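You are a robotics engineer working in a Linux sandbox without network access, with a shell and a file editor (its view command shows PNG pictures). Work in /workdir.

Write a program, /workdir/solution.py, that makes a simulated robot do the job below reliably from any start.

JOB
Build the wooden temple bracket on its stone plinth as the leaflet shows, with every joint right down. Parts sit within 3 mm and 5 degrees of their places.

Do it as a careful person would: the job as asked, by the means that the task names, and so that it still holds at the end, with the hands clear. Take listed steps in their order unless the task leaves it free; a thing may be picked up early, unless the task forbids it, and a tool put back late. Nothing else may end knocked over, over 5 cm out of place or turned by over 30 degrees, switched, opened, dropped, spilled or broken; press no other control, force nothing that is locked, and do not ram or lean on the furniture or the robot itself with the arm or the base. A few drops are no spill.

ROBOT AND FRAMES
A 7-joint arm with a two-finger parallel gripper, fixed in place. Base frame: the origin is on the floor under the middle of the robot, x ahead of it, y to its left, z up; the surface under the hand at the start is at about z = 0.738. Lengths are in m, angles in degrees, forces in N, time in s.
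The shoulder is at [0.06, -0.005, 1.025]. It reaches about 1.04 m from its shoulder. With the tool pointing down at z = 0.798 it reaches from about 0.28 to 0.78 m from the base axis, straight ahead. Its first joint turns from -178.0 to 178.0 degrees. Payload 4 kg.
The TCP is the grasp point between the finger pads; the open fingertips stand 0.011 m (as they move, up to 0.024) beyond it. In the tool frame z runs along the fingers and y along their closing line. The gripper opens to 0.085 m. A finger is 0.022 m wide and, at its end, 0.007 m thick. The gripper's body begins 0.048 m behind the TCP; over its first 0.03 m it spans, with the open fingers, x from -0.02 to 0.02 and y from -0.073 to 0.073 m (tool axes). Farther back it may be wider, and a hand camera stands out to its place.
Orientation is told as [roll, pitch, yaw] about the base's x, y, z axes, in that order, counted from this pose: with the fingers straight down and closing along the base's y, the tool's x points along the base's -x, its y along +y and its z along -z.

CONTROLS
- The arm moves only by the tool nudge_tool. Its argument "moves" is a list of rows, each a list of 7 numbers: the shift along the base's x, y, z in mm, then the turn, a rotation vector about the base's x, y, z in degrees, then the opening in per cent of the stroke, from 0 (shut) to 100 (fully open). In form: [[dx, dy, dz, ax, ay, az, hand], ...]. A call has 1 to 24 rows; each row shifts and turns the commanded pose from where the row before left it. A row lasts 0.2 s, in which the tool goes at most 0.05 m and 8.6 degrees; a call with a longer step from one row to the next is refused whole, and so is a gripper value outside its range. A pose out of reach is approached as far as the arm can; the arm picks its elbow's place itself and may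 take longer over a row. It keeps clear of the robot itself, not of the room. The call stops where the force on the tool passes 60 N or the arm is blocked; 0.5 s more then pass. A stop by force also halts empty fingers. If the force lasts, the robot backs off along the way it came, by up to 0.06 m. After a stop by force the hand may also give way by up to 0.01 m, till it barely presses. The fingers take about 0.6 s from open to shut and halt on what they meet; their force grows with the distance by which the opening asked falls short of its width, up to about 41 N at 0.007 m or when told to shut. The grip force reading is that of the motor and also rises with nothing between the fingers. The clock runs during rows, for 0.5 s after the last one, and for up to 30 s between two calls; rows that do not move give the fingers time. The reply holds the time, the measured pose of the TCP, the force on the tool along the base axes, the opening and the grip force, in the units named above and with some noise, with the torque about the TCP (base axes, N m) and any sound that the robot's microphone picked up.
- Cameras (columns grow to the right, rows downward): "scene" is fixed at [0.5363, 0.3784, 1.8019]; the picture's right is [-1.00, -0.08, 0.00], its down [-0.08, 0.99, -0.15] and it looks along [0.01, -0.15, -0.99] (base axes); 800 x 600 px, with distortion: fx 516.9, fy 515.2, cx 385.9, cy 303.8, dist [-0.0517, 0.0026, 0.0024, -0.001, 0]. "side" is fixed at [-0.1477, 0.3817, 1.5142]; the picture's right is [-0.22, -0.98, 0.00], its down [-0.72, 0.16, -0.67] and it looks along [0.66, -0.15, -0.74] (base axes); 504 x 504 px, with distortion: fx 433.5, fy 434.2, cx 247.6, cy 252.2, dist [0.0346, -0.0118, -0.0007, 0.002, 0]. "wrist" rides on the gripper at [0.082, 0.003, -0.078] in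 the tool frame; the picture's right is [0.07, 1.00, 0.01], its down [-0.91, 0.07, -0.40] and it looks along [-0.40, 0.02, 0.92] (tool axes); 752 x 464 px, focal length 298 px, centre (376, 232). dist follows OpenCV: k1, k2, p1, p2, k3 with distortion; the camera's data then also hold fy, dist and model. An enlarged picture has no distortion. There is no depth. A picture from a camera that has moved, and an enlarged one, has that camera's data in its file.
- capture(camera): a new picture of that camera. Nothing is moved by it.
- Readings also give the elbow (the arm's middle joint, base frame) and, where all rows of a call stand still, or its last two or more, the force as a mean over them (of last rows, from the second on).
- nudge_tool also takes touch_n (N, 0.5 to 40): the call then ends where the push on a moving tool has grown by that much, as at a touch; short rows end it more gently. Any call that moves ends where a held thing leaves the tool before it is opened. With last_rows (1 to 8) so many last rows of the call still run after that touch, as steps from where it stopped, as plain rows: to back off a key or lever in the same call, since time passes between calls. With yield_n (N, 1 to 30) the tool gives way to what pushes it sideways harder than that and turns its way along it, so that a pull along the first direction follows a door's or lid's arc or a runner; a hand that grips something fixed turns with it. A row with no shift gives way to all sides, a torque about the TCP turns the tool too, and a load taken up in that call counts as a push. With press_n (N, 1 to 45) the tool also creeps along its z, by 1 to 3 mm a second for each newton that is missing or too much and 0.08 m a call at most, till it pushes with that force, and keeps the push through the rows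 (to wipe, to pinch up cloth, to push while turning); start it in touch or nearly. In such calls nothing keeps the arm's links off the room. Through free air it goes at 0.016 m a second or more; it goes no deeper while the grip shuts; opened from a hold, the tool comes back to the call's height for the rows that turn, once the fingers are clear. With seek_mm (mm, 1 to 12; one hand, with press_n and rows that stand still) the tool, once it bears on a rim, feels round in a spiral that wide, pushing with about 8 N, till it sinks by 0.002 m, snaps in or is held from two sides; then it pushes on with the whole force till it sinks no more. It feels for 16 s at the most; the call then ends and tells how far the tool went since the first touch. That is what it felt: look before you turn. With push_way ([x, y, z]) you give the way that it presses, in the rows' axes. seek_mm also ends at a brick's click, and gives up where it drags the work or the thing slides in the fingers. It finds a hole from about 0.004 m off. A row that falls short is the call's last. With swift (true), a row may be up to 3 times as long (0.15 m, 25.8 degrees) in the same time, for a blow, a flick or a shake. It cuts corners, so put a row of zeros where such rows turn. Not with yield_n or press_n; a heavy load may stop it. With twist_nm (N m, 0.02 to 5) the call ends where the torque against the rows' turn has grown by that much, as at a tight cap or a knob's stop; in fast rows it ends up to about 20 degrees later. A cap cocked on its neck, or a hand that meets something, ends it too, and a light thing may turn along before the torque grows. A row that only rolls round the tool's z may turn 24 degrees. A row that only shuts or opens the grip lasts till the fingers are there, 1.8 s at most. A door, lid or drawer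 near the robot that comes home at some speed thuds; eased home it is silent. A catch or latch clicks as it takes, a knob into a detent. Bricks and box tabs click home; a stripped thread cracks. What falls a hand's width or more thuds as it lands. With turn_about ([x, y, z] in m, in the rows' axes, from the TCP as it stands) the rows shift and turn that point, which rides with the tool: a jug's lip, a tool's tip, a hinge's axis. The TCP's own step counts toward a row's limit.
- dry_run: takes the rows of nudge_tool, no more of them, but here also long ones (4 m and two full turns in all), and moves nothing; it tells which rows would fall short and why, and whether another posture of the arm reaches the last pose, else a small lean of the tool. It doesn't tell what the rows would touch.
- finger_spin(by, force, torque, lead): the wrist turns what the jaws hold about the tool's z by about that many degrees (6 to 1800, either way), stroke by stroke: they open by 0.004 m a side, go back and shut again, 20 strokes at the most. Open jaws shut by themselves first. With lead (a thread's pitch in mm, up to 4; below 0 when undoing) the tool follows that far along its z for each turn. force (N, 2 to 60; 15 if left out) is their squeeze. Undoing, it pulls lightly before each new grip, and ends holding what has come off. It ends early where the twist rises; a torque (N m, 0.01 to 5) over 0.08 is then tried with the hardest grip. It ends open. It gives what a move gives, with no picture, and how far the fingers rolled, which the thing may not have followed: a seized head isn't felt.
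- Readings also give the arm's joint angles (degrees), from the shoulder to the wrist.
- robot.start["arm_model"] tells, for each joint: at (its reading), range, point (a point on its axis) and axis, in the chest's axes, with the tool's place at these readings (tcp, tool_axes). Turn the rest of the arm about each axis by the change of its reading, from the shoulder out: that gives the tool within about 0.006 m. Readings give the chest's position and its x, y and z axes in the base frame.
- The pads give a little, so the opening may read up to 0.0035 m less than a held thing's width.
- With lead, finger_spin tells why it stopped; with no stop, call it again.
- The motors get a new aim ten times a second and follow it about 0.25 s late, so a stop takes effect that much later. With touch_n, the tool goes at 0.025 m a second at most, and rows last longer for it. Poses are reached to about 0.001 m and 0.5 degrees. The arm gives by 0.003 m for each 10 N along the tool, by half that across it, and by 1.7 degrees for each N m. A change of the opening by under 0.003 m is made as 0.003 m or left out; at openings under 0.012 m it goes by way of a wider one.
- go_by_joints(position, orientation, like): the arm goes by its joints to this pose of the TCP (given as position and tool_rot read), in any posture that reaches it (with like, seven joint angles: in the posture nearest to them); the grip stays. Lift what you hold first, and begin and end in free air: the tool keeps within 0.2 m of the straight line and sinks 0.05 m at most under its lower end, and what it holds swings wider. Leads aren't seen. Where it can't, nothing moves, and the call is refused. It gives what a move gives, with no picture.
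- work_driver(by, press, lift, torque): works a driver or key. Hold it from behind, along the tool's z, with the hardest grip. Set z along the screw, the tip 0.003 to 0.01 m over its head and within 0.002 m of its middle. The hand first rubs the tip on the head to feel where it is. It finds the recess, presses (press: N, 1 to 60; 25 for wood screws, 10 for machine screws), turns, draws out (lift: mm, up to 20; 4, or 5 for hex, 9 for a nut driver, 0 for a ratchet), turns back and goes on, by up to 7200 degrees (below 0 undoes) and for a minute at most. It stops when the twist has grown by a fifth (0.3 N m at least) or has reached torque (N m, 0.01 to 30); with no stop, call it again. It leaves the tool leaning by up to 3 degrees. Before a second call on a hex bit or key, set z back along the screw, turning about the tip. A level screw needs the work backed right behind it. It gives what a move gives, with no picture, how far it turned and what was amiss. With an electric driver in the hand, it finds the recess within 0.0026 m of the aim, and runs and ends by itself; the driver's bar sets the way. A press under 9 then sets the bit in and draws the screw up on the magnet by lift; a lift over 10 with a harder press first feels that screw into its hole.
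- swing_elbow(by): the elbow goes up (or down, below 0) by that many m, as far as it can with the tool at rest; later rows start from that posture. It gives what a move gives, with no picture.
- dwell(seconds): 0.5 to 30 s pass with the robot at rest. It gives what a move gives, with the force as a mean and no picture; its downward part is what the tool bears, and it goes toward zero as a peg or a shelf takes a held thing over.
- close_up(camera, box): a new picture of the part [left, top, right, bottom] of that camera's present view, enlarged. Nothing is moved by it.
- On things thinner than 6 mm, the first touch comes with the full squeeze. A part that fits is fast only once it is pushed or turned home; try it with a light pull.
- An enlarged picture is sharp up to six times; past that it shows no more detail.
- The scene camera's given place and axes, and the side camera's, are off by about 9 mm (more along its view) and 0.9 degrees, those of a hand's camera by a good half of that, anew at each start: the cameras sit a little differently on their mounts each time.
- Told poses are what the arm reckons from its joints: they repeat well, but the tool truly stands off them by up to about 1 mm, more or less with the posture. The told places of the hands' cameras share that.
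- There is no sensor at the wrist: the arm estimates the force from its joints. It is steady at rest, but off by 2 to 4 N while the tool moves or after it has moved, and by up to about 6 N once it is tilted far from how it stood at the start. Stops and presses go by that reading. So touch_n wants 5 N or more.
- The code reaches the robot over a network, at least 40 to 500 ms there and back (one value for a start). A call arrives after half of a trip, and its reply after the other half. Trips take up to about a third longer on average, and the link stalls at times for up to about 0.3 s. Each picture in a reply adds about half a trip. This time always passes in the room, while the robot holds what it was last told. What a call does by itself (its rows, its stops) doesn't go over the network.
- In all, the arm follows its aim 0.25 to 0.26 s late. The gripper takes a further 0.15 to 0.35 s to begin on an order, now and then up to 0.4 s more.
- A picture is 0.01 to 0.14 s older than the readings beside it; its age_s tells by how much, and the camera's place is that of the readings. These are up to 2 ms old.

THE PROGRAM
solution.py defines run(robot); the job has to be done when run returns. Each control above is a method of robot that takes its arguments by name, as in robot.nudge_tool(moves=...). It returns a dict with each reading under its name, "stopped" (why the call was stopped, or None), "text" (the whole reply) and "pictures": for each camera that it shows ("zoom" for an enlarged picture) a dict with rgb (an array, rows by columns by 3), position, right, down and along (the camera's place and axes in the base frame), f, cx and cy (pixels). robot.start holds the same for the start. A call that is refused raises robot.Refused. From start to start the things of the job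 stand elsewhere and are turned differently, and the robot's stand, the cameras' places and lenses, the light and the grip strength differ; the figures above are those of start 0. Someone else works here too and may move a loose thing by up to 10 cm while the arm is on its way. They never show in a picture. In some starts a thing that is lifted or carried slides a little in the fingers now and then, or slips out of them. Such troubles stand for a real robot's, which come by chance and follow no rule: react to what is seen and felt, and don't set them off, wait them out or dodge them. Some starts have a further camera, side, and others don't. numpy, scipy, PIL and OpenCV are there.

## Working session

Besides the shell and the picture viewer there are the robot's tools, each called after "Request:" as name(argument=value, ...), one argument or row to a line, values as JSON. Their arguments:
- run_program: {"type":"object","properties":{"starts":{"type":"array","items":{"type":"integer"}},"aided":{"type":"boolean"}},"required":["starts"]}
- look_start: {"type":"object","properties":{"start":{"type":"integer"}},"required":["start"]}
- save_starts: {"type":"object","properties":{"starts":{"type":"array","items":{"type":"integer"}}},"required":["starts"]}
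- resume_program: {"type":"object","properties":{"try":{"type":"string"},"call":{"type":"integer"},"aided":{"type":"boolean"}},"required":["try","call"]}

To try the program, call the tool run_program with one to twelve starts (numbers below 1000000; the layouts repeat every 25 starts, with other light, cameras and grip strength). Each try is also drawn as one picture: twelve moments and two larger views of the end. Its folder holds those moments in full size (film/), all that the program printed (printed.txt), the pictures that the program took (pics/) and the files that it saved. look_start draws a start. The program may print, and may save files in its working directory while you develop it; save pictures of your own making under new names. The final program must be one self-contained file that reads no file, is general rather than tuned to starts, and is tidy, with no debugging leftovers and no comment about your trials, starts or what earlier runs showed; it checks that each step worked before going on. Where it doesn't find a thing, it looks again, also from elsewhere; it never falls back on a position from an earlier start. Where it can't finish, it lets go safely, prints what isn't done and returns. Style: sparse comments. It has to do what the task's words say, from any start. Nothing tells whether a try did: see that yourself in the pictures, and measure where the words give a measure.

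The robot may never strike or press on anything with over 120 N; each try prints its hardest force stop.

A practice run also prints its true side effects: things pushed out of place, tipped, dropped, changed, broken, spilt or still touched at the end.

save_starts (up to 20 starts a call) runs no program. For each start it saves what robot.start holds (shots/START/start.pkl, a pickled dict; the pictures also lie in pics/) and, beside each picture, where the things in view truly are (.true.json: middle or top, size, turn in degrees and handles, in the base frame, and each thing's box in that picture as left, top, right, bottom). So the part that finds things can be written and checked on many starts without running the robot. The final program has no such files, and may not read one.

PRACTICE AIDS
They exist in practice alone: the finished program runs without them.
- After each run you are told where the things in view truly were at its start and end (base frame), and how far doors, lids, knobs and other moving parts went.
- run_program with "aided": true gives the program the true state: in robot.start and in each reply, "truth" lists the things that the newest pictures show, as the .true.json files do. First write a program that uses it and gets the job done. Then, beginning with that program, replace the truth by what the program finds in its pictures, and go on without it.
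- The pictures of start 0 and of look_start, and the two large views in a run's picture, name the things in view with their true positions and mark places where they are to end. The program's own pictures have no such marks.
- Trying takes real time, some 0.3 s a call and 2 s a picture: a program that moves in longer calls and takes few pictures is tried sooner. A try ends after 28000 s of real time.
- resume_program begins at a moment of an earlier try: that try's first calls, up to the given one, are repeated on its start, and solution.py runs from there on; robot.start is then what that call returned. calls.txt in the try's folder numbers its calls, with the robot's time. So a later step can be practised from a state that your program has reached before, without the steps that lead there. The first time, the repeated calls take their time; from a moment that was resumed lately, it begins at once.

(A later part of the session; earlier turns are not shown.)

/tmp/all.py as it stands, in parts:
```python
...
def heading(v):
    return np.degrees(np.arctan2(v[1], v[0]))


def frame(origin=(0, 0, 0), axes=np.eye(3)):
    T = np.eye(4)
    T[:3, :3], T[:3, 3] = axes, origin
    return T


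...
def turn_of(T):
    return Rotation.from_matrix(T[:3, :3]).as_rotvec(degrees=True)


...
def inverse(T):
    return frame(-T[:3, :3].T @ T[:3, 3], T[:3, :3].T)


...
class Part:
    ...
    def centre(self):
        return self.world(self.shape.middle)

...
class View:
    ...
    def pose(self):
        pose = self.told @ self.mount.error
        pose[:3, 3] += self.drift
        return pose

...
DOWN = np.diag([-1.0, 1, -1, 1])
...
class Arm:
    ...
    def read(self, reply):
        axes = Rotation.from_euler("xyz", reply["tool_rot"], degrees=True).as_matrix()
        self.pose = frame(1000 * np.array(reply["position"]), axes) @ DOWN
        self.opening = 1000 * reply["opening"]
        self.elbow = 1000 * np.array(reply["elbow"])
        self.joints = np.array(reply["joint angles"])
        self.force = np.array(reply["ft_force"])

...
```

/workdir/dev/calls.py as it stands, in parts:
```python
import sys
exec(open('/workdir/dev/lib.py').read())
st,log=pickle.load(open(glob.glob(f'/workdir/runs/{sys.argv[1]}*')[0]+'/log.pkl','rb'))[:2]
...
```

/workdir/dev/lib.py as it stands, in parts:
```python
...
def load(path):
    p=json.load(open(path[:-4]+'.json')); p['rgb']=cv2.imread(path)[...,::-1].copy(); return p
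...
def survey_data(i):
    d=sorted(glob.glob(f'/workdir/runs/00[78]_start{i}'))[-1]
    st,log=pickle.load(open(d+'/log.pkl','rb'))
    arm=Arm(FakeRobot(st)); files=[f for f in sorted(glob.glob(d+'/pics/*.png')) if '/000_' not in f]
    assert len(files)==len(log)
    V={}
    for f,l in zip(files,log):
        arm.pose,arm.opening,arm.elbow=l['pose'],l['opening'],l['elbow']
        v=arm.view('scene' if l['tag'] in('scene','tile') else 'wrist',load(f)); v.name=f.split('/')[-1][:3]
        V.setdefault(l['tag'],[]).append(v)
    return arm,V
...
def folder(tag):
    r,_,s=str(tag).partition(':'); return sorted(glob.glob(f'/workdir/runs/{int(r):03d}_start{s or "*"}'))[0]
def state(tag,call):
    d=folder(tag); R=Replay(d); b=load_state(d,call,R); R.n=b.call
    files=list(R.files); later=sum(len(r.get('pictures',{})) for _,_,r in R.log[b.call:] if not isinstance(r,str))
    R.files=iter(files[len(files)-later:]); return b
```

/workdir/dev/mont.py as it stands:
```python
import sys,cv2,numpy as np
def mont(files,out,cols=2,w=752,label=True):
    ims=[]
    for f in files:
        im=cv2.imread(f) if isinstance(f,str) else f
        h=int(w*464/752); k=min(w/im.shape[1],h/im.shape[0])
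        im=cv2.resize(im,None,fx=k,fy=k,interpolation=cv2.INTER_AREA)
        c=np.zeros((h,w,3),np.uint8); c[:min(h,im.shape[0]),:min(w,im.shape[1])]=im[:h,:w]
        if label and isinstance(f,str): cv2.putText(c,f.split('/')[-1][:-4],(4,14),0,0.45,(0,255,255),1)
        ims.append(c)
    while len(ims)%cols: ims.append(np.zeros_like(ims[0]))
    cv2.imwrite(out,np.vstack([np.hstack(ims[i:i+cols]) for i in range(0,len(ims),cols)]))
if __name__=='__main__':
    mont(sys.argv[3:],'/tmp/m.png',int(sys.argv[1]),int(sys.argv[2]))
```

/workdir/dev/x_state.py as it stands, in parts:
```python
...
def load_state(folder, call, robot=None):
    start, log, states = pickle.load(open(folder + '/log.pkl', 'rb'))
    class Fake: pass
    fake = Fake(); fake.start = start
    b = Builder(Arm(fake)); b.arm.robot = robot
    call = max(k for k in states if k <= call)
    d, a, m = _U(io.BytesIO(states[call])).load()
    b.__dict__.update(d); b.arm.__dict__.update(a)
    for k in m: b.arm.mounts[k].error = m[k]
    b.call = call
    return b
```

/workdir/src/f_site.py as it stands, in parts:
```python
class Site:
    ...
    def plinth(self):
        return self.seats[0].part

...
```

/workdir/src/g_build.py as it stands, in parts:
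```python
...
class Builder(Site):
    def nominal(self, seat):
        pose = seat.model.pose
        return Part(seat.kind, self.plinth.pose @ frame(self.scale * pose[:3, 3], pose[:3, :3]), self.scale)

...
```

Request:
run_program(
  starts=[0,3],
)

```text
start 0: the program ran to its end; ended at 138 s after 85 calls; force stops 0; side effects: wj column is still touched; picture: runs/016_start0/film.png
truly, at the start (base frame, m): stone plinth middle [0.566, 0.321, 0.762], turned 59.0 degrees; round column middle [0.723, 0.187, 0.768], turned 159.0 degrees; large cross block middle [0.667, 0.106, 0.753], turned 108.0 degrees; short blue arm middle [0.286, 0.387, 0.753], turned 133.0 degrees; short green arm middle [0.442, 0.225, 0.753], turned 170.0 degrees; grooved block middle [0.76, -0.074, 0.748], turned -116.0 degrees; grooved block middle [0.892, 0.253, 0.748], turned -167.0 degrees; grooved block middle [0.534, 0.147, 0.748], turned 135.0 degrees; grooved block middle [0.643, 0.009, 0.748], turned -23.0 degrees; small cross block middle [0.599, 0.155, 0.748], turned -57.0 degrees; long blue arm middle [0.289, 0.572, 0.753], turned -122.0 degrees; long green arm middle [0.417, 0.468, 0.753], turned 47.0 degrees; grooved block middle [0.75, 0.141, 0.748], turned 61.0 degrees; grooved block middle [0.756, 0.035, 0.748], turned -84.0 degrees; grooved block middle [0.875, 0.128, 0.748], turned -107.0 degrees; grooved block middle [0.716, 0.249, 0.748], turned 153.0 degrees
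truly, at the end (base frame, m): stone plinth middle [0.566, 0.321, 0.762], turned 59.0 degrees; round column middle [0.566, 0.321, 0.824], turned -121.0 degrees; large cross block middle [0.667, 0.106, 0.753], turned 108.0 degrees; short blue arm middle [0.286, 0.387, 0.753], turned 133.0 degrees; short green arm middle [0.442, 0.225, 0.753], turned 170.0 degrees; grooved block middle [0.76, -0.074, 0.748], turned -116.0 degrees; grooved block middle [0.892, 0.253, 0.748], turned -167.0 degrees; grooved block middle [0.534, 0.147, 0.748], turned 135.0 degrees; grooved block middle [0.643, 0.009, 0.748], turned -23.0 degrees; small cross block middle [0.599, 0.155, 0.748], turned -57.0 degrees; long blue arm middle [0.289, 0.572, 0.753], turned -122.0 degrees; long green arm middle [0.417, 0.468, 0.753], turned 47.0 degrees; grooved block middle [0.75, 0.141, 0.748], turned 61.0 degrees; grooved block middle [0.756, 0.035, 0.748], turned -84.0 degrees; grooved block middle [0.875, 0.128, 0.748], turned -107.0 degrees; grooved block middle [0.716, 0.249, 0.748], turned 153.0 degrees
 84  137  109 TROUBLE column the column does not go down
~~~~~~~~~~~~~~~~~~~~~~~~~^^
  File "solution.py", line 1670, in build
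    self.recover()
    ~~~~~~~~~~~~^^
  File "solution.py", line 1659, in recover
    raise SystemError("held")
SystemError: held

start 3: the program ran to its end; ended at 581 s after 385 calls; force stops 0; side effects: none; picture: runs/016_start3/film.png
truly, at the start (base frame, m): stone plinth middle [0.56, 0.227, 0.773], turned -49.0 degrees; round column middle [0.637, 0.137, 0.781], turned 164.0 degrees; large cross block middle [0.824, 0.167, 0.763], turned -7.0 degrees; short blue arm middle [0.308, 0.316, 0.763], turned -38.0 degrees; short green arm middle [0.463, 0.11, 0.763], turned 120.0 degrees; grooved block middle [0.707, -0.034, 0.758], turned -171.0 degrees; grooved block middle [0.785, -0.033, 0.758], turned 46.0 degrees; grooved block middle [0.832, -0.061, 0.758], turned 39.0 degrees; grooved block middle [0.679, 0.377, 0.758], turned 77.0 degrees; small cross block middle [0.804, 0.084, 0.758], turned 10.0 degrees; long blue arm middle [0.563, 0.365, 0.763], turned 35.0 degrees; long green arm middle [0.529, 0.438, 0.763], turned -127.0 degrees; grooved block middle [0.681, 0.184, 0.758], turned 64.0 degrees; grooved block middle [0.708, 0.323, 0.758], turned 102.0 degrees; grooved block middle [0.629, -0.063, 0.758], turned 120.0 degrees; grooved block middle [0.578, 0.012, 0.758], turned -157.0 degrees
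truly, at the end (base frame, m): stone plinth middle [0.56, 0.227, 0.773], turned -49.0 degrees; round column middle [0.56, 0.228, 0.817], turned 132.0 degrees; large cross block middle [0.561, 0.228, 0.856], turned 42.0 degrees; short blue arm middle [0.561, 0.227, 0.876], turned -48.0 degrees; short green arm middle [0.561, 0.227, 0.876], turned -138.0 degrees; grooved block middle [0.503, 0.293, 0.935], turned -138.0 degrees; grooved block middle [0.627, 0.286, 0.935], turned 131.0 degrees; grooved block middle [0.495, 0.168, 0.935], turned -49.0 degrees; grooved block middle [0.596, 0.258, 0.896], turned 42.0 degrees; small cross block middle [0.561, 0.227, 0.896], turned 42.0 degrees; long blue arm middle [0.562, 0.227, 0.914], turned -48.0 degrees; long green arm middle [0.561, 0.227, 0.914], turned -138.0 degrees; grooved block middle [0.592, 0.193, 0.896], turned 132.0 degrees; grooved block middle [0.531, 0.262, 0.896], turned -48.0 degrees; grooved block middle [0.621, 0.161, 0.935], turned -138.0 degrees; grooved block middle [0.527, 0.196, 0.896], turned 42.0 degrees
385  581  515 END 0
```

```bash
cd /workdir; grep -v found runs/016_start0/debug.txt | cut -c1-150 | sed -n '4,24p'; grep -e SEATED -e stopped -e '!!' -e stag runs/016_start3/debug.txt | cut -c1-120; grep held runs/016_start3/debug.txt | awk 'NR%3==1' | cut -c1-90 | head -20; ls runs/016_start3/film; cd runs/016_start3; python ../../dev/mont.py 2 700 $(ls v*tower.jpg | tail -14 | awk 'NR%4==0 || NR==14') 
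```

```text
 55   64   67 === make room green beam [492.06 379.03 747.93] [385.92 281.65 747.93]
 58   90   76 locate green beam [-0.05  0.2   0.31] 1.00
 61   94   79 gripped 17.60 17.48 [-1.2 -0.4 -0.5]
 65  106   88 held [0.41 0.26 0.16] [-0.01 -1.05  0.08] (1.00)
 69  111   92 === plan column [722.69 186.65 768.32] 0.27 (7 23.30 15.00 [-9.27  0.   51.5 ])
 73  121   97 locate column [-0.3   0.14 -0.19] 0.97
 76  127  100 gripped 36.30 36.90 [ 0.3 -0.5  0. ]
 79  132  104 held [0.76 0.22 0.3 ] [0.29 0.27 0.1 ] (0.97)
 79  132  104 tower [ 0.03 -0.47  0.  ] 0.89 (0.89)
 79  132  104   sight [-0.13 -0.94 31.  ] [-0.36 -0.01  0.2 ] F [-0.9  1.3 -1. ]
 81  133  106 held [-0.01 -0.08  0.01] [ 0.13 -0.    0.01] (0.97)
 81  133  106 tower [-0.07  0.02  0.  ] 0.94 (0.94)
 81  133  106   sight [-0.28 -0.82 17.19] [-0.45 -0.07  0.22] F [-0.3  0.  -0.4]
 82  135  108 stopped stopped in row 9: the force on the tool changed by as much as was asked; the commanded pose now lies on the row's line, as far a
 83  135  108 held [-0.01 -0.01 -0.03] [-0.02 -0.01  0.21] (0.97)
 83  135  108 tower [ 0.02 -0.06  0.  ] 0.94 (0.94)
 83  135  108   sight [-0.37 -0.19 11.8 ] [ 0.22 -0.26  0.02] F [ 0.2 -0.3 -0.3]
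 84  137  109 TROUBLE column the column does not go down
 85  138  110 opening 36.30 36.30 [560.6 321.5 845.7]
 85  138  110 CRASH Traceback (most recent call last):
  File "solution.py", line 1760, in run
 71  103   80 SEATED column [ 0.07  0.33 -0.02] [-0.05 -0.07  0.83] 0.98
 87  125   99 SEATED large cross block [ 0.01  1.37 -0.31] [ 0.02 -0.15  0.27] 0.91
105  150  118 SEATED short blue arm [-0.16  1.02 -0.04] [0.01 0.09 0.19] 0.96
121  173  136 SEATED short green arm [ 1.8   0.34 -0.11] [-0.05 -0.03  0.05] 0.97
137  195  157 SEATED small cross block [ 0.    1.31 -0.02] [ 0.13 -0.04  0.17] 0.93
157  222  181 SEATED grooved block [ 0.83  1.46 -0.08] [ 0.26 -0.27  0.1 ] 0.93
174  249  206 SEATED grooved block [0.49 2.08 0.13] [1.57 0.06 0.02] 0.96
190  271  225 SEATED grooved block [ 2.41 -0.31 -0.08] [-0.07 -0.13  0.1 ] 0.93
208  300  253 SEATED grooved block [ 2.24 -0.52 -0.29] [ 0.11 -0.1  -0.29] 0.94
223  321  273 SEATED long blue arm [-0.    0.17 -0.48] [0.16 0.11 0.18] 0.94
239  346  301 SEATED long green arm [ 0.29 -1.04 -0.12] [-0.03  0.01 -0.05] 0.97
256  372  327 SEATED grooved block [ 0.44 -0.8  -0.02] [-0.49  0.2   0.03] 0.88
275  399  355 SEATED grooved block [ 1.01  0.8  -0.19] [-0.21 -0.14  0.19] 0.93
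291  423  376 SEATED grooved block [-0.16 -0.93  0.18] [-0.34 -0.1   0.32] 0.92
310  451  400 SEATED grooved block [-0.81 -1.48 -0.12] [-0.33  0.36  0.2 ] 0.95
325  474  418 SEATED blue beam [-0.28 -2.39 -0.2 ] [ 0.14 -0.79  0.23] 0.97
344  508  449 SEATED blue beam [-1.42 -1.95  0.08] [ 0.04 -0.69 -0.03] 0.97
365  544  482 SEATED green beam [ 1.62 -2.27 -0.85] [0.06 0.19 0.65] 1.00
383  575  513 SEATED green beam [ 1.42 -0.49 -0.27] [0.03 0.21 0.63] 1.00
 64   95   73 held [0.65 0.16 0.07] [-0.01 -0.08 -0.  ] (1.00)
 80  118   91 held [-0.29  0.14 -0.18] [-0.08 -0.2   0.21] (0.90)
 95  139  108 held [-0.41  0.2  -0.59] [-0.02 -0.4   0.34] (0.96)
114  164  128 held [-0.08  0.12  0.08] [ 0.01 -0.04  0.07] (0.98)
130  189  149 held [-0.21  0.15  0.12] [ 0.01  0.12 -0.02] (0.94)
147  213  171 held [-0.08  0.19  1.14] [-0.01  0.28  0.06] (0.88)
167  242  198 held [ 0.05  0.18 -0.16] [ 0.01  0.31 -0.  ] (0.85)
183  264  217 held [-0.02  0.16  0.69] [-0.01 -0.19  0.03] (0.87)
201  293  244 held [-0.15  0.16  0.26] [-0.01 -0.14  0.03] (0.90)
216  314  263 held [-0.72  0.03  0.04] [-0.   -0.29 -0.01] (0.93)
232  337  286 held [-0.07 -0.    0.13] [ 0.02  0.19 -0.11] (0.97)
249  365  316 held [ 0.18  0.19 -0.46] [-0.    0.02  0.02] (0.96)
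268  392  345 held [0.61 0.18 0.06] [-0.01 -0.04  0.05] (0.89)
284  416  368 held [-0.06  0.17  0.03] [-0.02  0.16  0.08] (0.96)
300  441  389 held [-0.12  0.15  0.32] [ 0.02  0.4  -0.09] (0.87)
318  466  410 held [-0.35  0.07  0.08] [ 0.01 -0.51  0.03] (0.97)
336  500  437 held [-0.62 -0.02  0.7 ] [-0.01  0.19  0.2 ] (0.95)
355  532  465 held [-0.14 -0.01  0.46] [-0.01 -0.11  0.15] (1.00)
376  566  497 held [ 0.16 -0.07 -0.62] [-0.02 -0.18  0.27] (1.00)
00_0s.png
01_40s.png
02_67s.png
03_91s.png
04_118s.png
05_148s.png
06_202s.png
07_255s.png
08_318s.png
09_399s.png
10_496s.png
11_581s.png
```

View /tmp/m.png

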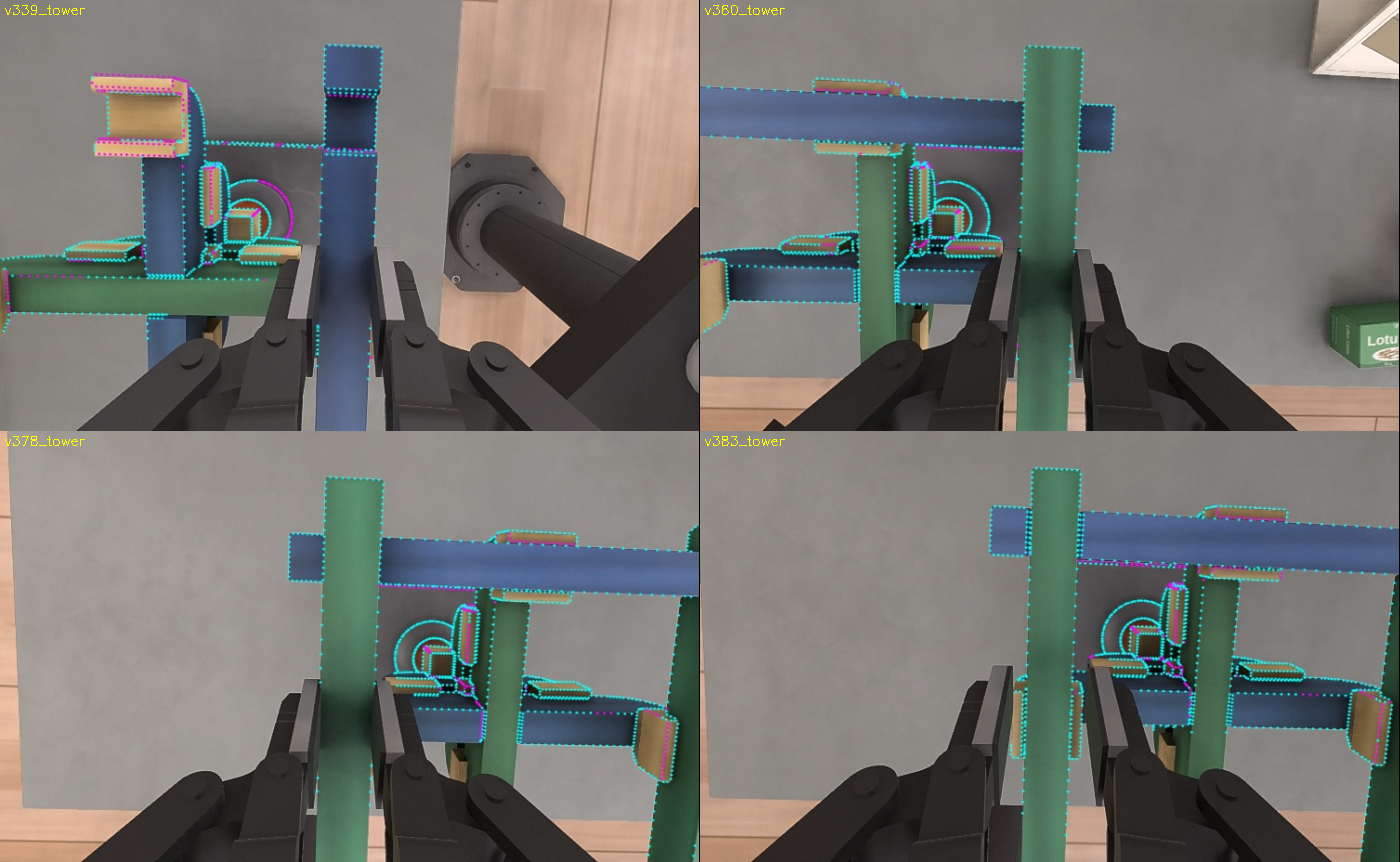

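```bash
cd /workdir; cat > /tmp/t.py <<'E'
exec(open('/workdir/dev/lib.py').read())
d=folder('16:3'); st,log,states=pickle.load(open(d+'/log.pkl','rb'))
ks=sorted(states); B0=state('16:3',ks[1]); P0=B0.plinth; print(P0.pose[:3,3],heading(P0.pose[:,0]))
for k in ks[2:]:
    B=state('16:3',k); s=[s for s in B.seats if s.part][-1]; i=B.seats.index(s)
    n=B0.nominal(B0.seats[i])
    print(k,'%-18s'%s.kind,'tool yaw %4.0f'%heading(B.arm.pose[:,0]),'plinth',(B.plinth.centre-P0.centre)[:2],'%.2f'%turn_of(B.plinth.pose@inverse(P0.pose))[2],'part',(s.part.centre-n.centre),'%.2f'%turn_of(s.part.pose@inverse(n.pose))[2],B.arm.joints.round())
for s,s0 in zip(B.seats,B0.seats): print('%-18s'%s.kind,s.part.centre.round(1),B0.nominal(s0).centre.round(1),'%.2f'%turn_of(s.part.pose@inverse(B0.nominal(s0).pose))[2])
E
python /tmp/t.py; grep sight runs/016_start3/debug.txt | awk 'NR%3!=1' | cut -c22-100 | paste - - | cut -c1-150
```

```text
 [ 0.6   0.42 16.75] [ 0.07 -0.13  0.15] F [1.3 1.3 1.6]	 [ 0.3  -0.2   0.77] [ 0.48 -0.04  0.11] F [1.9 1.7 1.8]
 [-0.56  0.69 13.04] [0.22 0.3  0.27] F [2.7 0.5 2.6]	 [-0.24 -0.44  0.89] [0.22 0.33 0.27] F [1.2 2.2 2. ]
 [-0.34 -0.03 14.61] [0.14 0.04 0.18] F [0.7 0.6 1.5]	 [-0.01  0.27 -0.2 ] [0.16 0.05 0.23] F [1.5 1.2 4.3]
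 [-0.52  0.08 27.07] [0.09 0.27 0.09] F [1.7 0.7 2.7]	 [-0.14 -0.14 -0.05] [0.09 0.32 0.08] F [2.2 0.3 1.2]
 [ 0.83 -0.63  9.69] [-0.25 -0.14  0.23] F [1.  0.6 2.6]	 [-0.3  -0.29  0.34] [-0.25 -0.06  0.22] F [-0.3  0.3  2.3]
 [-0.29  1.04  8.28] [0.2  0.41 0.12] F [0.4 2.1 2.8]	 [-0.41  0.18  0.08] [0.19 0.43 0.11] F [ 0.4 -0.2  2.8]
 [0.11 0.03 8.91] [-0.22  0.01  0.22] F [1.5 1.4 1.8]	 [ 0.09  0.17 -0.06] [-0.21  0.23  0.26] F [0.7 0.2 1.9]
 [ 0.35 -0.07  8.61] [-0.16  0.3   0.19] F [1.1 1.4 1.5]	 [-0.11 -0.34  0.22] [-0.45 -0.07  0.17] F [1.3 0.8 1.4]
 [-0.11 -0.04  8.86] [ 0.44 -0.13 -0.11] F [2.7 0.  2.3]	 [0.32 0.28 0.35] [ 0.43 -0.22 -0.13] F [2.2 0.6 2.9]
 [-0.01 -0.25 11.06] [-0.09  0.18  0.29] F [ 2.6  2.3 -0.1]	 [-0.36  0.33  0.44] [-0.11  0.16  0.27] F [1.5 0.2 3.1]
 [ 0.49 -0.27 26.9 ] [-0.13 -0.47  0.01] F [0.1 2.4 0.8]	 [-0.01  0.18  0.32] [-0.19 -0.03 -0.01] F [2.5 0.9 2.3]
 [-0.02  0.09  8.82] [ 0.1  -0.33  0.17] F [0.1 0.4 2.7]	 [0.18 0.37 0.33] [ 0.07 -0.34  0.15] F [0.4 1.9 2. ]
 [-0.19 -0.59  8.55] [-0.22  0.11  0.1 ] F [1.3 0.8 1.3]	 [-0.7  -0.15  1.22] [-0.11  0.01  0.19] F [0.4 3.1 3.8]
 [-0.4   0.19  8.78] [ 0.03  0.18 -0.1 ] F [1.8 0.4 2.4]	 [-0.42 -0.06  0.19] [ 0.02  0.15 -0.13] F [2.5 1.5 3.5]
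 [ 0.84 -0.02  8.69] [-0.11 -0.46  0.24] F [1.  1.1 2.7]	 [-0.13 -0.29  0.19] [-0.12 -0.53  0.25] F [0.7 1.5 3. ]
 [ 0.17 -0.85 11.57] [-0.32 -0.13  0.15] F [1.1 2.2 2.6]	 [ 0.47 -0.46  0.33] [-0.34 -0.05  0.13] F [1.  1.3 2.6]
 [-0.2   0.04 10.6 ] [-0.16  0.31  0.17] F [1.4 1.3 2. ]	 [-0.92  0.25  0.63] [-0.16  0.3   0.2 ] F [0.5 0.1 2.1]
 [-0.02  0.05 23.19] [ 0.39 -0.12  0.28] F [2.2 0.6 0.1]	 [ 0.21  0.56 -0.8 ] [ 0.35 -0.13  0.29] F [1.3 1.9 2.2]
 [-0.36  0.55 22.79] [0.16 0.18 0.36] F [1.8 1.1 1.3]	 [-0.09  0.74  0.06] [ 0.11 -0.03  0.38] F [1.3 1.2 2.9]Traceback (most recent call last):
  File "/tmp/t.py", line 3, in <module>
    ks=sorted(states); B0=state('16:3',ks[1]); P0=B0.plinth; print(P0.pose[:3,3],heading(P0.pose[:,0]))
                          ~~~~~^^^^^^^^^^^^^^
  File "<string>", line 57, in state
  File "<string>", line 24, in load_state
AttributeError: 'NoneType' object has no attribute '__dict__'. Did you mean: '__dir__'?
```

```bash
cd /workdir; sed -i "s/b.__dict__.update(d);/d.pop('arm'); b.__dict__.update(d);/" dev/x_state.py; python /tmp/t.py
```

```text
[560.36 227.22 747.25] -48.69104575630096
71 column             tool yaw   41 plinth [-0.36 -0.74] -0.02 part [-0.05 -0.49 -0.  ] 0.70 [ 24.  33.   4.  98. -13.  35.  30.]
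87 large cross block  tool yaw   42 plinth [-0.56 -0.96] -0.01 part [ 0.59  0.13 -0.  ] 0.25 [ 24.  31.   5.  95. -12.  41.  30.]
105 short blue arm     tool yaw  -48 plinth [-1.  -0.9] -0.00 part [-0.26 -0.07 -0.  ] 0.19 [ 62.  42.  48.  81. -17.  64. -65.]
121 short green arm    tool yaw   42 plinth [-0.62 -1.54] 0.00 part [ 0.59  0.03 -0.  ] 0.05 [ 30.  26.  14.  98. -18.  44.  35.]
137 small cross block  tool yaw   42 plinth [-0.53 -1.47] 0.01 part [ 0.51 -0.53 -0.  ] 0.17 [ 31.  28.  15.  92. -17.  48.  32.]
157 grooved block      tool yaw  -48 plinth [-1.03 -0.75] 0.02 part [ 0.66 -0.41 -0.  ] 0.12 [ 54.  42.  48.  77. -18.  66. -58.]
174 grooved block      tool yaw  -48 plinth [-1.26 -0.74] -0.02 part [ 0.35  0.01 -0.  ] 0.10 [ 64.  40.  48.  80. -16.  67. -67.]
190 grooved block      tool yaw   42 plinth [-1.04 -1.78] -0.01 part [ 1.12 -0.29 -0.  ] 0.09 [ 29.  32.  10.  83. -13.  51.  27.]
208 grooved block      tool yaw   41 plinth [-1.67 -1.76] -0.02 part [ 0.59 -0.53 -0.  ] -0.28 [ 26.  22.  10. 100. -14.  45.  33.]
223 long blue arm      tool yaw  -48 plinth [0.06 0.09] 0.00 part [ 0.33 -0.   -0.  ] 0.19 [ 45.  38.  34.  72. -20.  76. -60.]
239 long green arm     tool yaw   41 plinth [-0.25  0.63] 0.02 part [ 0.73 -0.01 -0.  ] -0.03 [ 26.  23.   8.  94. -11.  50.  28.]
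256 grooved block      tool yaw  -48 plinth [-0.22  0.01] 0.02 part [ 0.68 -0.16 -0.  ] -0.00 [ 44.  40.  40.  69. -12.  72. -58.]
275 grooved block      tool yaw   42 plinth [ 0.37 -1.69] 0.03 part [ 0.58 -0.29 -0.  ] 0.20 [34. 22.  3. 92. -5. 51. 13.]
291 grooved block      tool yaw   42 plinth [ 0.24 -0.59] 0.03 part [ 0.96 -0.13 -0.  ] 0.36 [25. 36.  2. 68. -6. 62. 20.]
310 grooved block      tool yaw  -49 plinth [-1.16 -0.66] 0.02 part [ 0.57 -0.33 -0.  ] 0.27 [ 59.  25.  41.  93.  -2.  62. -69.]
325 blue beam          tool yaw  -48 plinth [-1.15 -1.16] 0.03 part [ 1.02  0.36 -0.  ] 0.25 [ 44.  50.  36.  44. -12.  87. -68.]
344 blue beam          tool yaw  -48 plinth [-1.51 -1.86] 0.02 part [ 1.13 -1.64  0.  ] 0.00 [ 49.  23.  31.  90.   2.  65. -69.]
365 green beam         tool yaw   42 plinth [-1.13 -0.5 ] 0.04 part [ 1.75 -1.21 -0.  ] 0.67 [14. 33.  1. 70. -8. 63. 32.]
383 green beam         tool yaw   42 plinth [ 0.13 -1.95] 0.04 part [ 1.5 -1.4 -0. ] 0.64 [34. 25.  2. 84. -4. 56. 12.]
plinth             [560.5 225.3 774.2] [560.4 227.2 774.2] 0.04
column             [560.9 226.6 817.4] [560.4 227.2 817.4] 1.26
large cross block  [561.1 226.5 856.3] [560.4 227.2 856.3] 0.55
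short blue arm     [561.4 226.6 875.7] [560.4 227.2 875.7] 0.54
short green arm    [561.4 226.5 875.7] [560.4 227.2 875.7] 0.42
small cross block  [561.7 226.9 896.2] [560.4 227.2 896.2] -0.94
grooved block      [592.6 191.9 896.2] [591.  192.3 896.2] 0.75
grooved block      [530.5 261.2 896.2] [529.7 262.1 896.2] 0.81
grooved block      [596.  257.2 896.2] [595.2 257.9 896.2] 0.80
grooved block      [526.5 195.5 896.2] [525.5 196.6 896.2] 0.16
long blue arm      [561.3 226.9 914.6] [560.4 227.2 914.6] 0.39
long green arm     [561.5 226.8 914.6] [560.4 227.2 914.6] 0.41
grooved block      [620.7 160.3 935.1] [618.8 160.7 935.1] 0.93
grooved block      [503.4 292.7 935.1] [501.9 293.7 935.1] 0.45
grooved block      [627.9 285.2 935.1] [626.9 285.7 935.1] 0.22
grooved block      [495.2 168.  935.1] [493.9 168.8 935.1] 0.07
blue beam          [627.7 284.9 948. ] [626.9 285.7 948. ] -0.15
blue beam          [495.6 167.1 948. ] [493.9 168.8 948. ] 0.18
green beam         [620.4 159.5 948. ] [618.8 160.7 948. ] 0.75
green beam         [503.4 292.3 948. ] [501.9 293.7 948. ] 0.64
```

```bash
cd /workdir; cat > /tmp/t.py <<'E'
exec(open('/workdir/dev/lib.py').read())
def pose(p,r): return frame(1000*np.array(p),Rotation.from_euler('xyz',r,degrees=True).as_matrix())@DOWN
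np.set_printoptions(precision=1,sign=' ',floatmode='fixed')
st,log=pickle.load(open(folder('16:3')+'/log.pkl','rb'))[:2]
prev=None;n=0
for i,(nm,kw,r) in enumerate(log,1):
    if nm!='nudge_tool': continue
    P=pose(r['position'],r['tool_rot']); m=np.array(kw['moves'])
    if prev is not None and np.abs(m[:,:6]).sum()<60 and 225<i<330:
        c=m[:,:6].sum(0); d=np.r_[(P-prev)[:3,3],turn_of(P@inverse(prev))]
        print(i,len(m),'T' if 'touch_n' in kw else ' ','%3.0f'%m[0,6],c,(d-c))
    elif 225<i<330: print()
    prev=P
E
python /tmp/t.py
```

```text
227 4    39 [  0.4   0.2 -16.1  -0.0  -0.0  -0.0] [ 0.2  0.3 -0.7 -0.1  0.1  0.0]
228 6 T  39 [ -0.1  -0.1 -21.8  -0.0  -0.0  -0.0] [ 0.4  0.1  0.3  0.1 -0.1  0.0]
229 2     0 [ 0.0  0.0  0.0  0.0  0.0  0.0] [-0.1  0.0 -0.2 -0.1  0.1  0.0]
230 3     0 [-0.3 -0.2 14.1 -0.0 -0.0 -0.0] [-0.2 -0.4  1.0  0.0  0.0  0.0]

233 3     0 [  0.2   0.1 -12.6  -0.1   0.2  -0.1] [ 0.2  0.2 -0.3  0.1 -0.2  0.1]
235 21 T   0 [ -0.0  -0.0 -28.7  -0.1   0.1  -0.0] [-0.5  0.5  0.3 -0.3  0.2 -0.0]
237 2    32 [ 0.0  0.0  0.0  0.0  0.0  0.0] [ 0.0  0.0  0.2  0.1 -0.1 -0.0]
238 6    32 [ 0.0  0.0 32.0 -0.0  0.0 -0.0] [ 0.4 -0.2 -0.3  0.0 -0.0  0.0]
240 1    32 [ 0.0  0.0  0.0 -0.0  0.0 -0.0] [-0.1  0.0 -0.3 -0.1  0.1  0.0]

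242 5    55 [  7.2 -20.8 -11.6  -0.0   0.0 -14.7] [-0.4 -0.0 -0.0 -0.1  0.0  0.4]
244 4    55 [  0.7   1.2 -16.1   0.0  -0.0   0.0] [ 0.5  0.3  0.3 -0.0  0.0 -0.0]
245 7 T  55 [ -0.2  -0.1 -24.3   0.0   0.0   0.0] [ 0.3 -0.2 -0.9 -0.0 -0.0  0.1]
246 2     0 [ 0.0  0.0  0.0  0.0  0.0  0.0] [ 0.1 -0.1  0.1  0.0 -0.0 -0.3]
247 3     0 [-0.4 -0.0 14.4  0.0  0.0  0.0] [ 0.4  0.2  0.9 -0.0 -0.0 -0.1]

250 3     0 [  0.4   0.7 -12.8   0.0   0.0   0.0] [ 0.3  0.3 -0.3 -0.0 -0.0 -0.1]
252 8 T   0 [-0.1 -0.3 -9.4  0.0  0.0 -0.0] [ 0.2 -0.1  0.3 -0.0 -0.0  0.0]
254 2    46 [ 0.0  0.0  0.0  0.0  0.0  0.0] [ 0.0  0.0  0.1  0.0  0.0  0.0]
255 6    46 [ 0.0  0.0 32.0 -0.0 -0.0  0.0] [-0.1 -0.3  0.5  0.0  0.0 -0.0]
257 1    46 [ 0.0  0.0  6.5 -0.0 -0.0  0.0] [ 0.0 -0.2  0.2  0.0  0.0 -0.0]

260 3    55 [ -0.8   0.1 -15.6  -0.0  -0.0  -0.1] [-0.7 -0.6 -0.6  0.0  0.0  0.1]
261 2    55 [ 0.3  0.2  0.2  0.0  0.0  0.0] [ 0.9  1.1  0.5 -0.0  0.1 -0.0]
262 2    55 [-0.1 -0.2 -0.0  0.0  0.0  0.0] [ 0.2 -0.8 -0.2  0.0 -0.1  0.0]
263 7 T  55 [ -0.2   0.1 -24.2   0.0   0.0   0.0] [-1.0  0.2 -0.5  0.1  0.1  0.0]
264 2     0 [ 0.0  0.0  0.0  0.0  0.0  0.0] [ 0.0  0.0  0.3 -0.1 -0.0 -0.0]
265 3     0 [ 0.4 -0.0 14.3  0.0  0.0  0.0] [ 0.6  0.1  0.2  0.0  0.0  0.0]

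267 1     0 [ 0.0  0.0  0.0  0.0  0.0  0.0] [ 0.1 -0.1  0.1  0.0  0.0  0.0]
269 3     0 [ -0.6  -0.1 -13.3   0.0  -0.0   0.0] [ 0.1 -0.1 -0.2 -0.0  0.0 -0.0]
271 8 T   0 [-0.3 -0.1 -9.3  0.0 -0.0  0.0] [-0.8  0.4  1.3  0.1  0.0 -0.0]
273 2    46 [ 0.0  0.0  0.0  0.0  0.0  0.0] [ 0.7 -0.1 -1.4  0.0  0.0  0.0]
274 6    46 [ 0.0  0.0 32.0 -0.0 -0.0 -0.0] [-0.5  0.0  0.3  0.0  0.0  0.0]
276 1    46 [ 0.0  0.0  3.8 -0.0 -0.0 -0.0] [ 0.1  0.0  0.1  0.1 -0.1  0.0]

279 3    55 [ -0.8   1.5 -15.9   0.0   0.0  -0.1] [ 0.3  0.2  0.7 -0.0 -0.0  0.1]
280 7 T  55 [ -0.1  -0.1 -24.5  -0.0   0.0  -0.0] [ 0.1 -0.2 -0.2  0.0 -0.0  0.0]
281 2     0 [ 0.0  0.0  0.0  0.0  0.0  0.0] [ 0.0  0.0 -0.1  0.0  0.0  0.0]
282 2     0 [-0.2  0.1 13.9 -0.0  0.0 -0.0] [ 0.2  0.0  0.1  0.1 -0.1  0.0]

285 3     0 [ -0.6   0.5 -12.9  -0.1   0.1   0.1] [-0.3 -0.1 -0.1 -0.4  0.3 -0.1]
287 8 T   0 [-0.0  0.4 -9.4 -0.0  0.0  0.0] [ 0.6 -0.2  0.2  0.0 -0.0 -0.0]
289 2    46 [ 0.0  0.0  0.0  0.0  0.0  0.0] [ 0.1  0.0 -0.2  0.0  0.0  0.5]
290 6    46 [ 0.0  0.0 32.0 -0.0  0.0 -0.0] [-0.5 -0.1  0.7  0.0 -0.0  0.0]
292 1    46 [ 0.0  0.0  3.0 -0.0  0.0 -0.0] [ 0.1 -0.2 -1.2  0.0 -0.0  0.0]

295 4    55 [ -0.3   0.4 -16.3   0.0  -0.0  -0.0] [ 0.4 -0.1 -0.8 -0.0  0.0  0.0]
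296 6 T  55 [ -0.1   0.1 -23.9  -0.0   0.0   0.0] [-0.1 -0.3 -0.3  0.0  0.1  0.0]
297 2     0 [ 0.0  0.0  0.0  0.0  0.0  0.0] [ 0.0  0.1  1.2 -0.1 -0.1 -0.0]
298 3     0 [-0.1  0.2 14.1 -0.0  0.0  0.0] [-0.1  0.7 -0.0  0.0 -0.0 -0.0]

301 3     0 [  0.0  -0.2 -13.3   0.3   0.3  -0.1] [ 0.9 -0.2 -0.8 -0.3 -0.3  0.1]
302 2     0 [-0.3  0.1  0.3  0.0  0.0  0.0] [ 0.0 -0.4  0.7 -0.0 -0.0 -0.0]
303 2     0 [-0.2  0.2 -0.1  0.0  0.0  0.0] [ 0.2 -0.1  0.1 -0.0 -0.0 -0.0]
304 2     0 [-0.2  0.1 -0.1  0.0  0.0  0.0] [ 0.2 -0.1  0.1 -0.0 -0.0 -0.0]
306 8 T   0 [-0.4  0.1 -9.4  0.0  0.0 -0.0] [-0.6  0.3  0.1 -0.0 -0.0  0.0]
308 2    46 [ 0.0  0.0  0.0  0.0  0.0  0.0] [ 0.0  0.0  0.2  0.0  0.0  0.0]
309 6    46 [ 0.0  0.0 32.0  0.0  0.0 -0.0] [-0.3 -0.3  0.3  0.1 -0.1  0.0]

313 3    39 [ -0.2  -0.1 -15.3  -0.0   0.0   0.0] [ 0.3  0.5  0.1  0.0 -0.0 -0.1]
314 5 T  39 [ -0.1  -0.2 -18.8  -0.0   0.0  -0.0] [-0.6  0.3 -0.6 -0.1  0.1  0.0]
315 2     0 [ 0.0  0.0  0.0  0.0  0.0  0.0] [ 0.1  0.1  0.1  0.1 -0.6 -0.0]
316 3     0 [ 0.2 -0.4 14.3 -0.0  0.0 -0.0] [-0.5 -0.1  0.8  0.0 -0.0  0.0]

319 3     0 [ -0.2   0.0 -12.3  -0.4  -0.3   0.0] [-0.4 -0.0  0.7 -0.1  0.3 -0.1]
321 9 T   0 [  0.2   0.0 -12.0  -0.0   0.0  -0.0] [ 0.5 -0.2 -0.4  0.0 -0.0  0.0]
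323 2    31 [ 0.0  0.0  0.0  0.0  0.0  0.0] [ 0.0  0.0  0.4  0.0  0.0  0.0]
324 6    31 [ 0.0  0.0 32.0  0.0 -0.0  0.0] [-0.2  0.1 -0.2 -0.0  0.0 -0.0]
326 1    31 [ 0.0  0.0  0.0  0.0 -0.0  0.0] [ 0.0  0.1  0.0 -0.0  0.0 -0.0]
```

```bash
cd /workdir; cat > /tmp/t.py <<'E'
exec(open('/workdir/dev/lib.py').read())
def pose(p,r): return frame(1000*np.array(p),Rotation.from_euler('xyz',r,degrees=True).as_matrix())@DOWN
for tag in ('16:3','14:1'):
    st,log=pickle.load(open(folder(tag)+'/log.pkl','rb'))[:2]
    P=np.array([pose(r['position'],r['tool_rot']) for nm,kw,r in log if nm=='nudge_tool' and np.abs(np.array(kw['moves'])[:,:6]).sum()>60])
    for ax in range(3):
        ps=np.arange(.25,2,.0005); a=np.abs(np.exp(2j*np.pi*P[:,ax,3][:,None]/ps).mean(0)); print(ax,len(P),ps[a.argmax()],a.max())
    prev=None; D=[]
    for nm,kw,r in log:
        if nm!='nudge_tool': continue
        T=pose(r['position'],r['tool_rot']); m=np.array(kw['moves'])
        if 'touch_n' in kw and m[0,6]>0: D.append((T-prev)[:3,3]-m[:,:3].sum(0)*(0,0,1))
        prev=T
    print(np.std(D,0),np.abs(D).max(0))
E
python /tmp/t.py; ls runs/006_start11; head -c 1500 runs/006_start11/printed.txt
```

```text
0 67 0.6020000000000003 0.3331380902086449
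1 67 1.1135000000000008 0.3245345468832996
2 67 0.8360000000000005 0.3145177214069047
[0.42 0.3  0.36] [1.2  0.9  0.87]
0 44 1.269000000000001 0.4983616972413847
1 44 0.8740000000000006 0.4583831129945745
2 44 1.9800000000000015 0.36459786939856276
[0.21 0.27 0.32] [0.4  0.8  0.74]
calls.txt
film
film.png
pics
printed.txt
solution.py
gj t=4.5 rt 1.87 [0.6052 0.2149 0.8995] err [ 0.2 -0.1 -0.5] [-0.09  0.05 -0.1 ] [21.7, 44.4, 0.6, 67.3, -0.4, 68.4, 38.8] [21.529006881839127, 45, 0, 70, 0, 65, 38.47099311816086] None
zero 5.3 [ 0.   0.2 -0.3] [-0.1  0.  -0. ] [21.8, 44.4, 0.6, 67.3, -0.4, 68.4, 38.8] [-0.5, -0.3, 0.9]
zero 6.0 [ 0.1  0.2 -0.1] [-0.1  0.  -0. ] [21.8, 44.4, 0.6, 67.3, -0.4, 68.4, 38.8] [-0.7, -0.2, 1.0]
zero 6.8 [ 0.   0.2 -0.2] [-0.1  0.  -0. ] [21.7, 44.4, 0.6, 67.3, -0.4, 68.4, 38.8] [-0.7, -0.1, 0.7]
zero 7.6 [ 0.   0.2 -0.2] [-0.1  0.  -0. ] [21.8, 44.4, 0.6, 67.3, -0.4, 68.4, 38.8] [-0.8, -0.2, 0.9]
x.1 8.4 [ 0.   0.2 -0.2] [-0.1  0.  -0. ] [21.7, 44.4, 0.6, 67.3, -0.4, 68.4, 38.8] [-0.7, -0.3, 1.0]
x.1 9.1 [ 0.   0.2 -0.2] [-0.1  0.  -0. ] [21.8, 44.4, 0.6, 67.3, -0.4, 68.4, 38.8] [-0.7, -0.4, 0.7]
x.1 9.9 [ 0.   0.2 -0.2] [-0.1  0.  -0. ] [21.7, 44.4, 0.6, 67.3, -0.4, 68.4, 38.8] [-0.6, -0.2, 0.9]
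x.1 10.7 [ 0.   0.2 -0.2] [-0.1  0.  -0. ] [21.8, 44.4, 0.6, 67.3, -0.4, 68.4, 38.8] [-0.6, -0.2, 0.9]
x.1 11.4 [ 0.   0.2 -0.2] [-0.1  0.  -0. ] [21.7, 44.4, 0.6, 67.3, -0.4, 68.4, 38.8] [-0.7, -0.4, 0.9]
x.1 12.2 [ 0.   0.2 -0.2] [-0.1  0.  -0. ] [21.7, 44.4, 0.6, 67.3, -0.4, 68.4, 38.8] [-0.8, -0.4, 0.7]
x.1 13.0 [ 0.   0.2 -0.2] [-0.1  0.  -0. ] [21.7, 44.4, 0.6, 67.3, -0.4, 68.4, 38.8] [-0.5, -0.2, 0.9]
x.1 13.7 [ 1.1 -0.1 -0.4] [-0.1  0.  -0. ] [21.7, 44.5, 0.6, 67.1, -0.4, 68.5, 38.9] [0.7, -0.1, 1.9]
x.1 14.5 [ 1.   0.  -0.3] [-0.1  0.  -0. ] [21.7, 44.5, 0.6, 67.1, -0.4, 68.5, 38.
```

```bash
cd /workdir; ls; ls dev src runs; wc -l src/*.py dev/*.py; cat dev/build.sh
```

```text
__pycache__
dev
pics
runs
shots
solution.py
src
start0
dev:
base0.py
build.sh
calls.py
ed.py
known0.pkl
known1.pkl
known12.pkl
known13.pkl
known16.pkl
known22.pkl
known4.pkl
known6.pkl
known7.pkl
known9.pkl
lib.py
mont.py
prof.py
t1.py
t2.py
t3.py
t4.py
t5.py
x_collect.py
x_debug.py
x_state.py

runs:
003_start2
004_start11
005_start11
006_start11
007_start0
007_start6
008_start1
008_start12
008_start13
008_start16
008_start22
008_start4
008_start7
008_start9
009_start1
010_start1
011_start1
012_start1
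013_start1
014_start1
015_start0
015_start1
015_start2
015_start3
015_start4
015_start5
015_start6
015_start7
016_start0
016_start3

src:
a_geom.py
b_fit.py
c_arm.py
d_find.py
e_plan.py
f_site.py
g_build.py
z_run.py
   301 src/a_geom.py
   298 src/b_fit.py
   146 src/c_arm.py
   266 src/d_find.py
   174 src/e_plan.py
   208 src/f_site.py
   287 src/g_build.py
     4 src/z_run.py
    56 dev/base0.py
    18 dev/calls.py
    21 dev/ed.py
    59 dev/lib.py
    14 dev/mont.py
    17 dev/prof.py
    26 dev/t1.py
    42 dev/t2.py
    27 dev/t3.py
    48 dev/t4.py
    23 dev/t5.py
    41 dev/x_collect.py
    53 dev/x_debug.py
    27 dev/x_state.py
  2156 total
#!/bin/bash
# build.sh: debug build; build.sh final: DEBUG lines stripped
cd /workdir
if [ "$1" = final ]; then cat src/[a-z]_*.py | grep -v DEBUG > solution.py; else cat src/[a-z]_*.py dev/x_state.py dev/x_debug.py "$@" > solution.py; fi
python -m py_compile solution.py && wc -l solution.py
```

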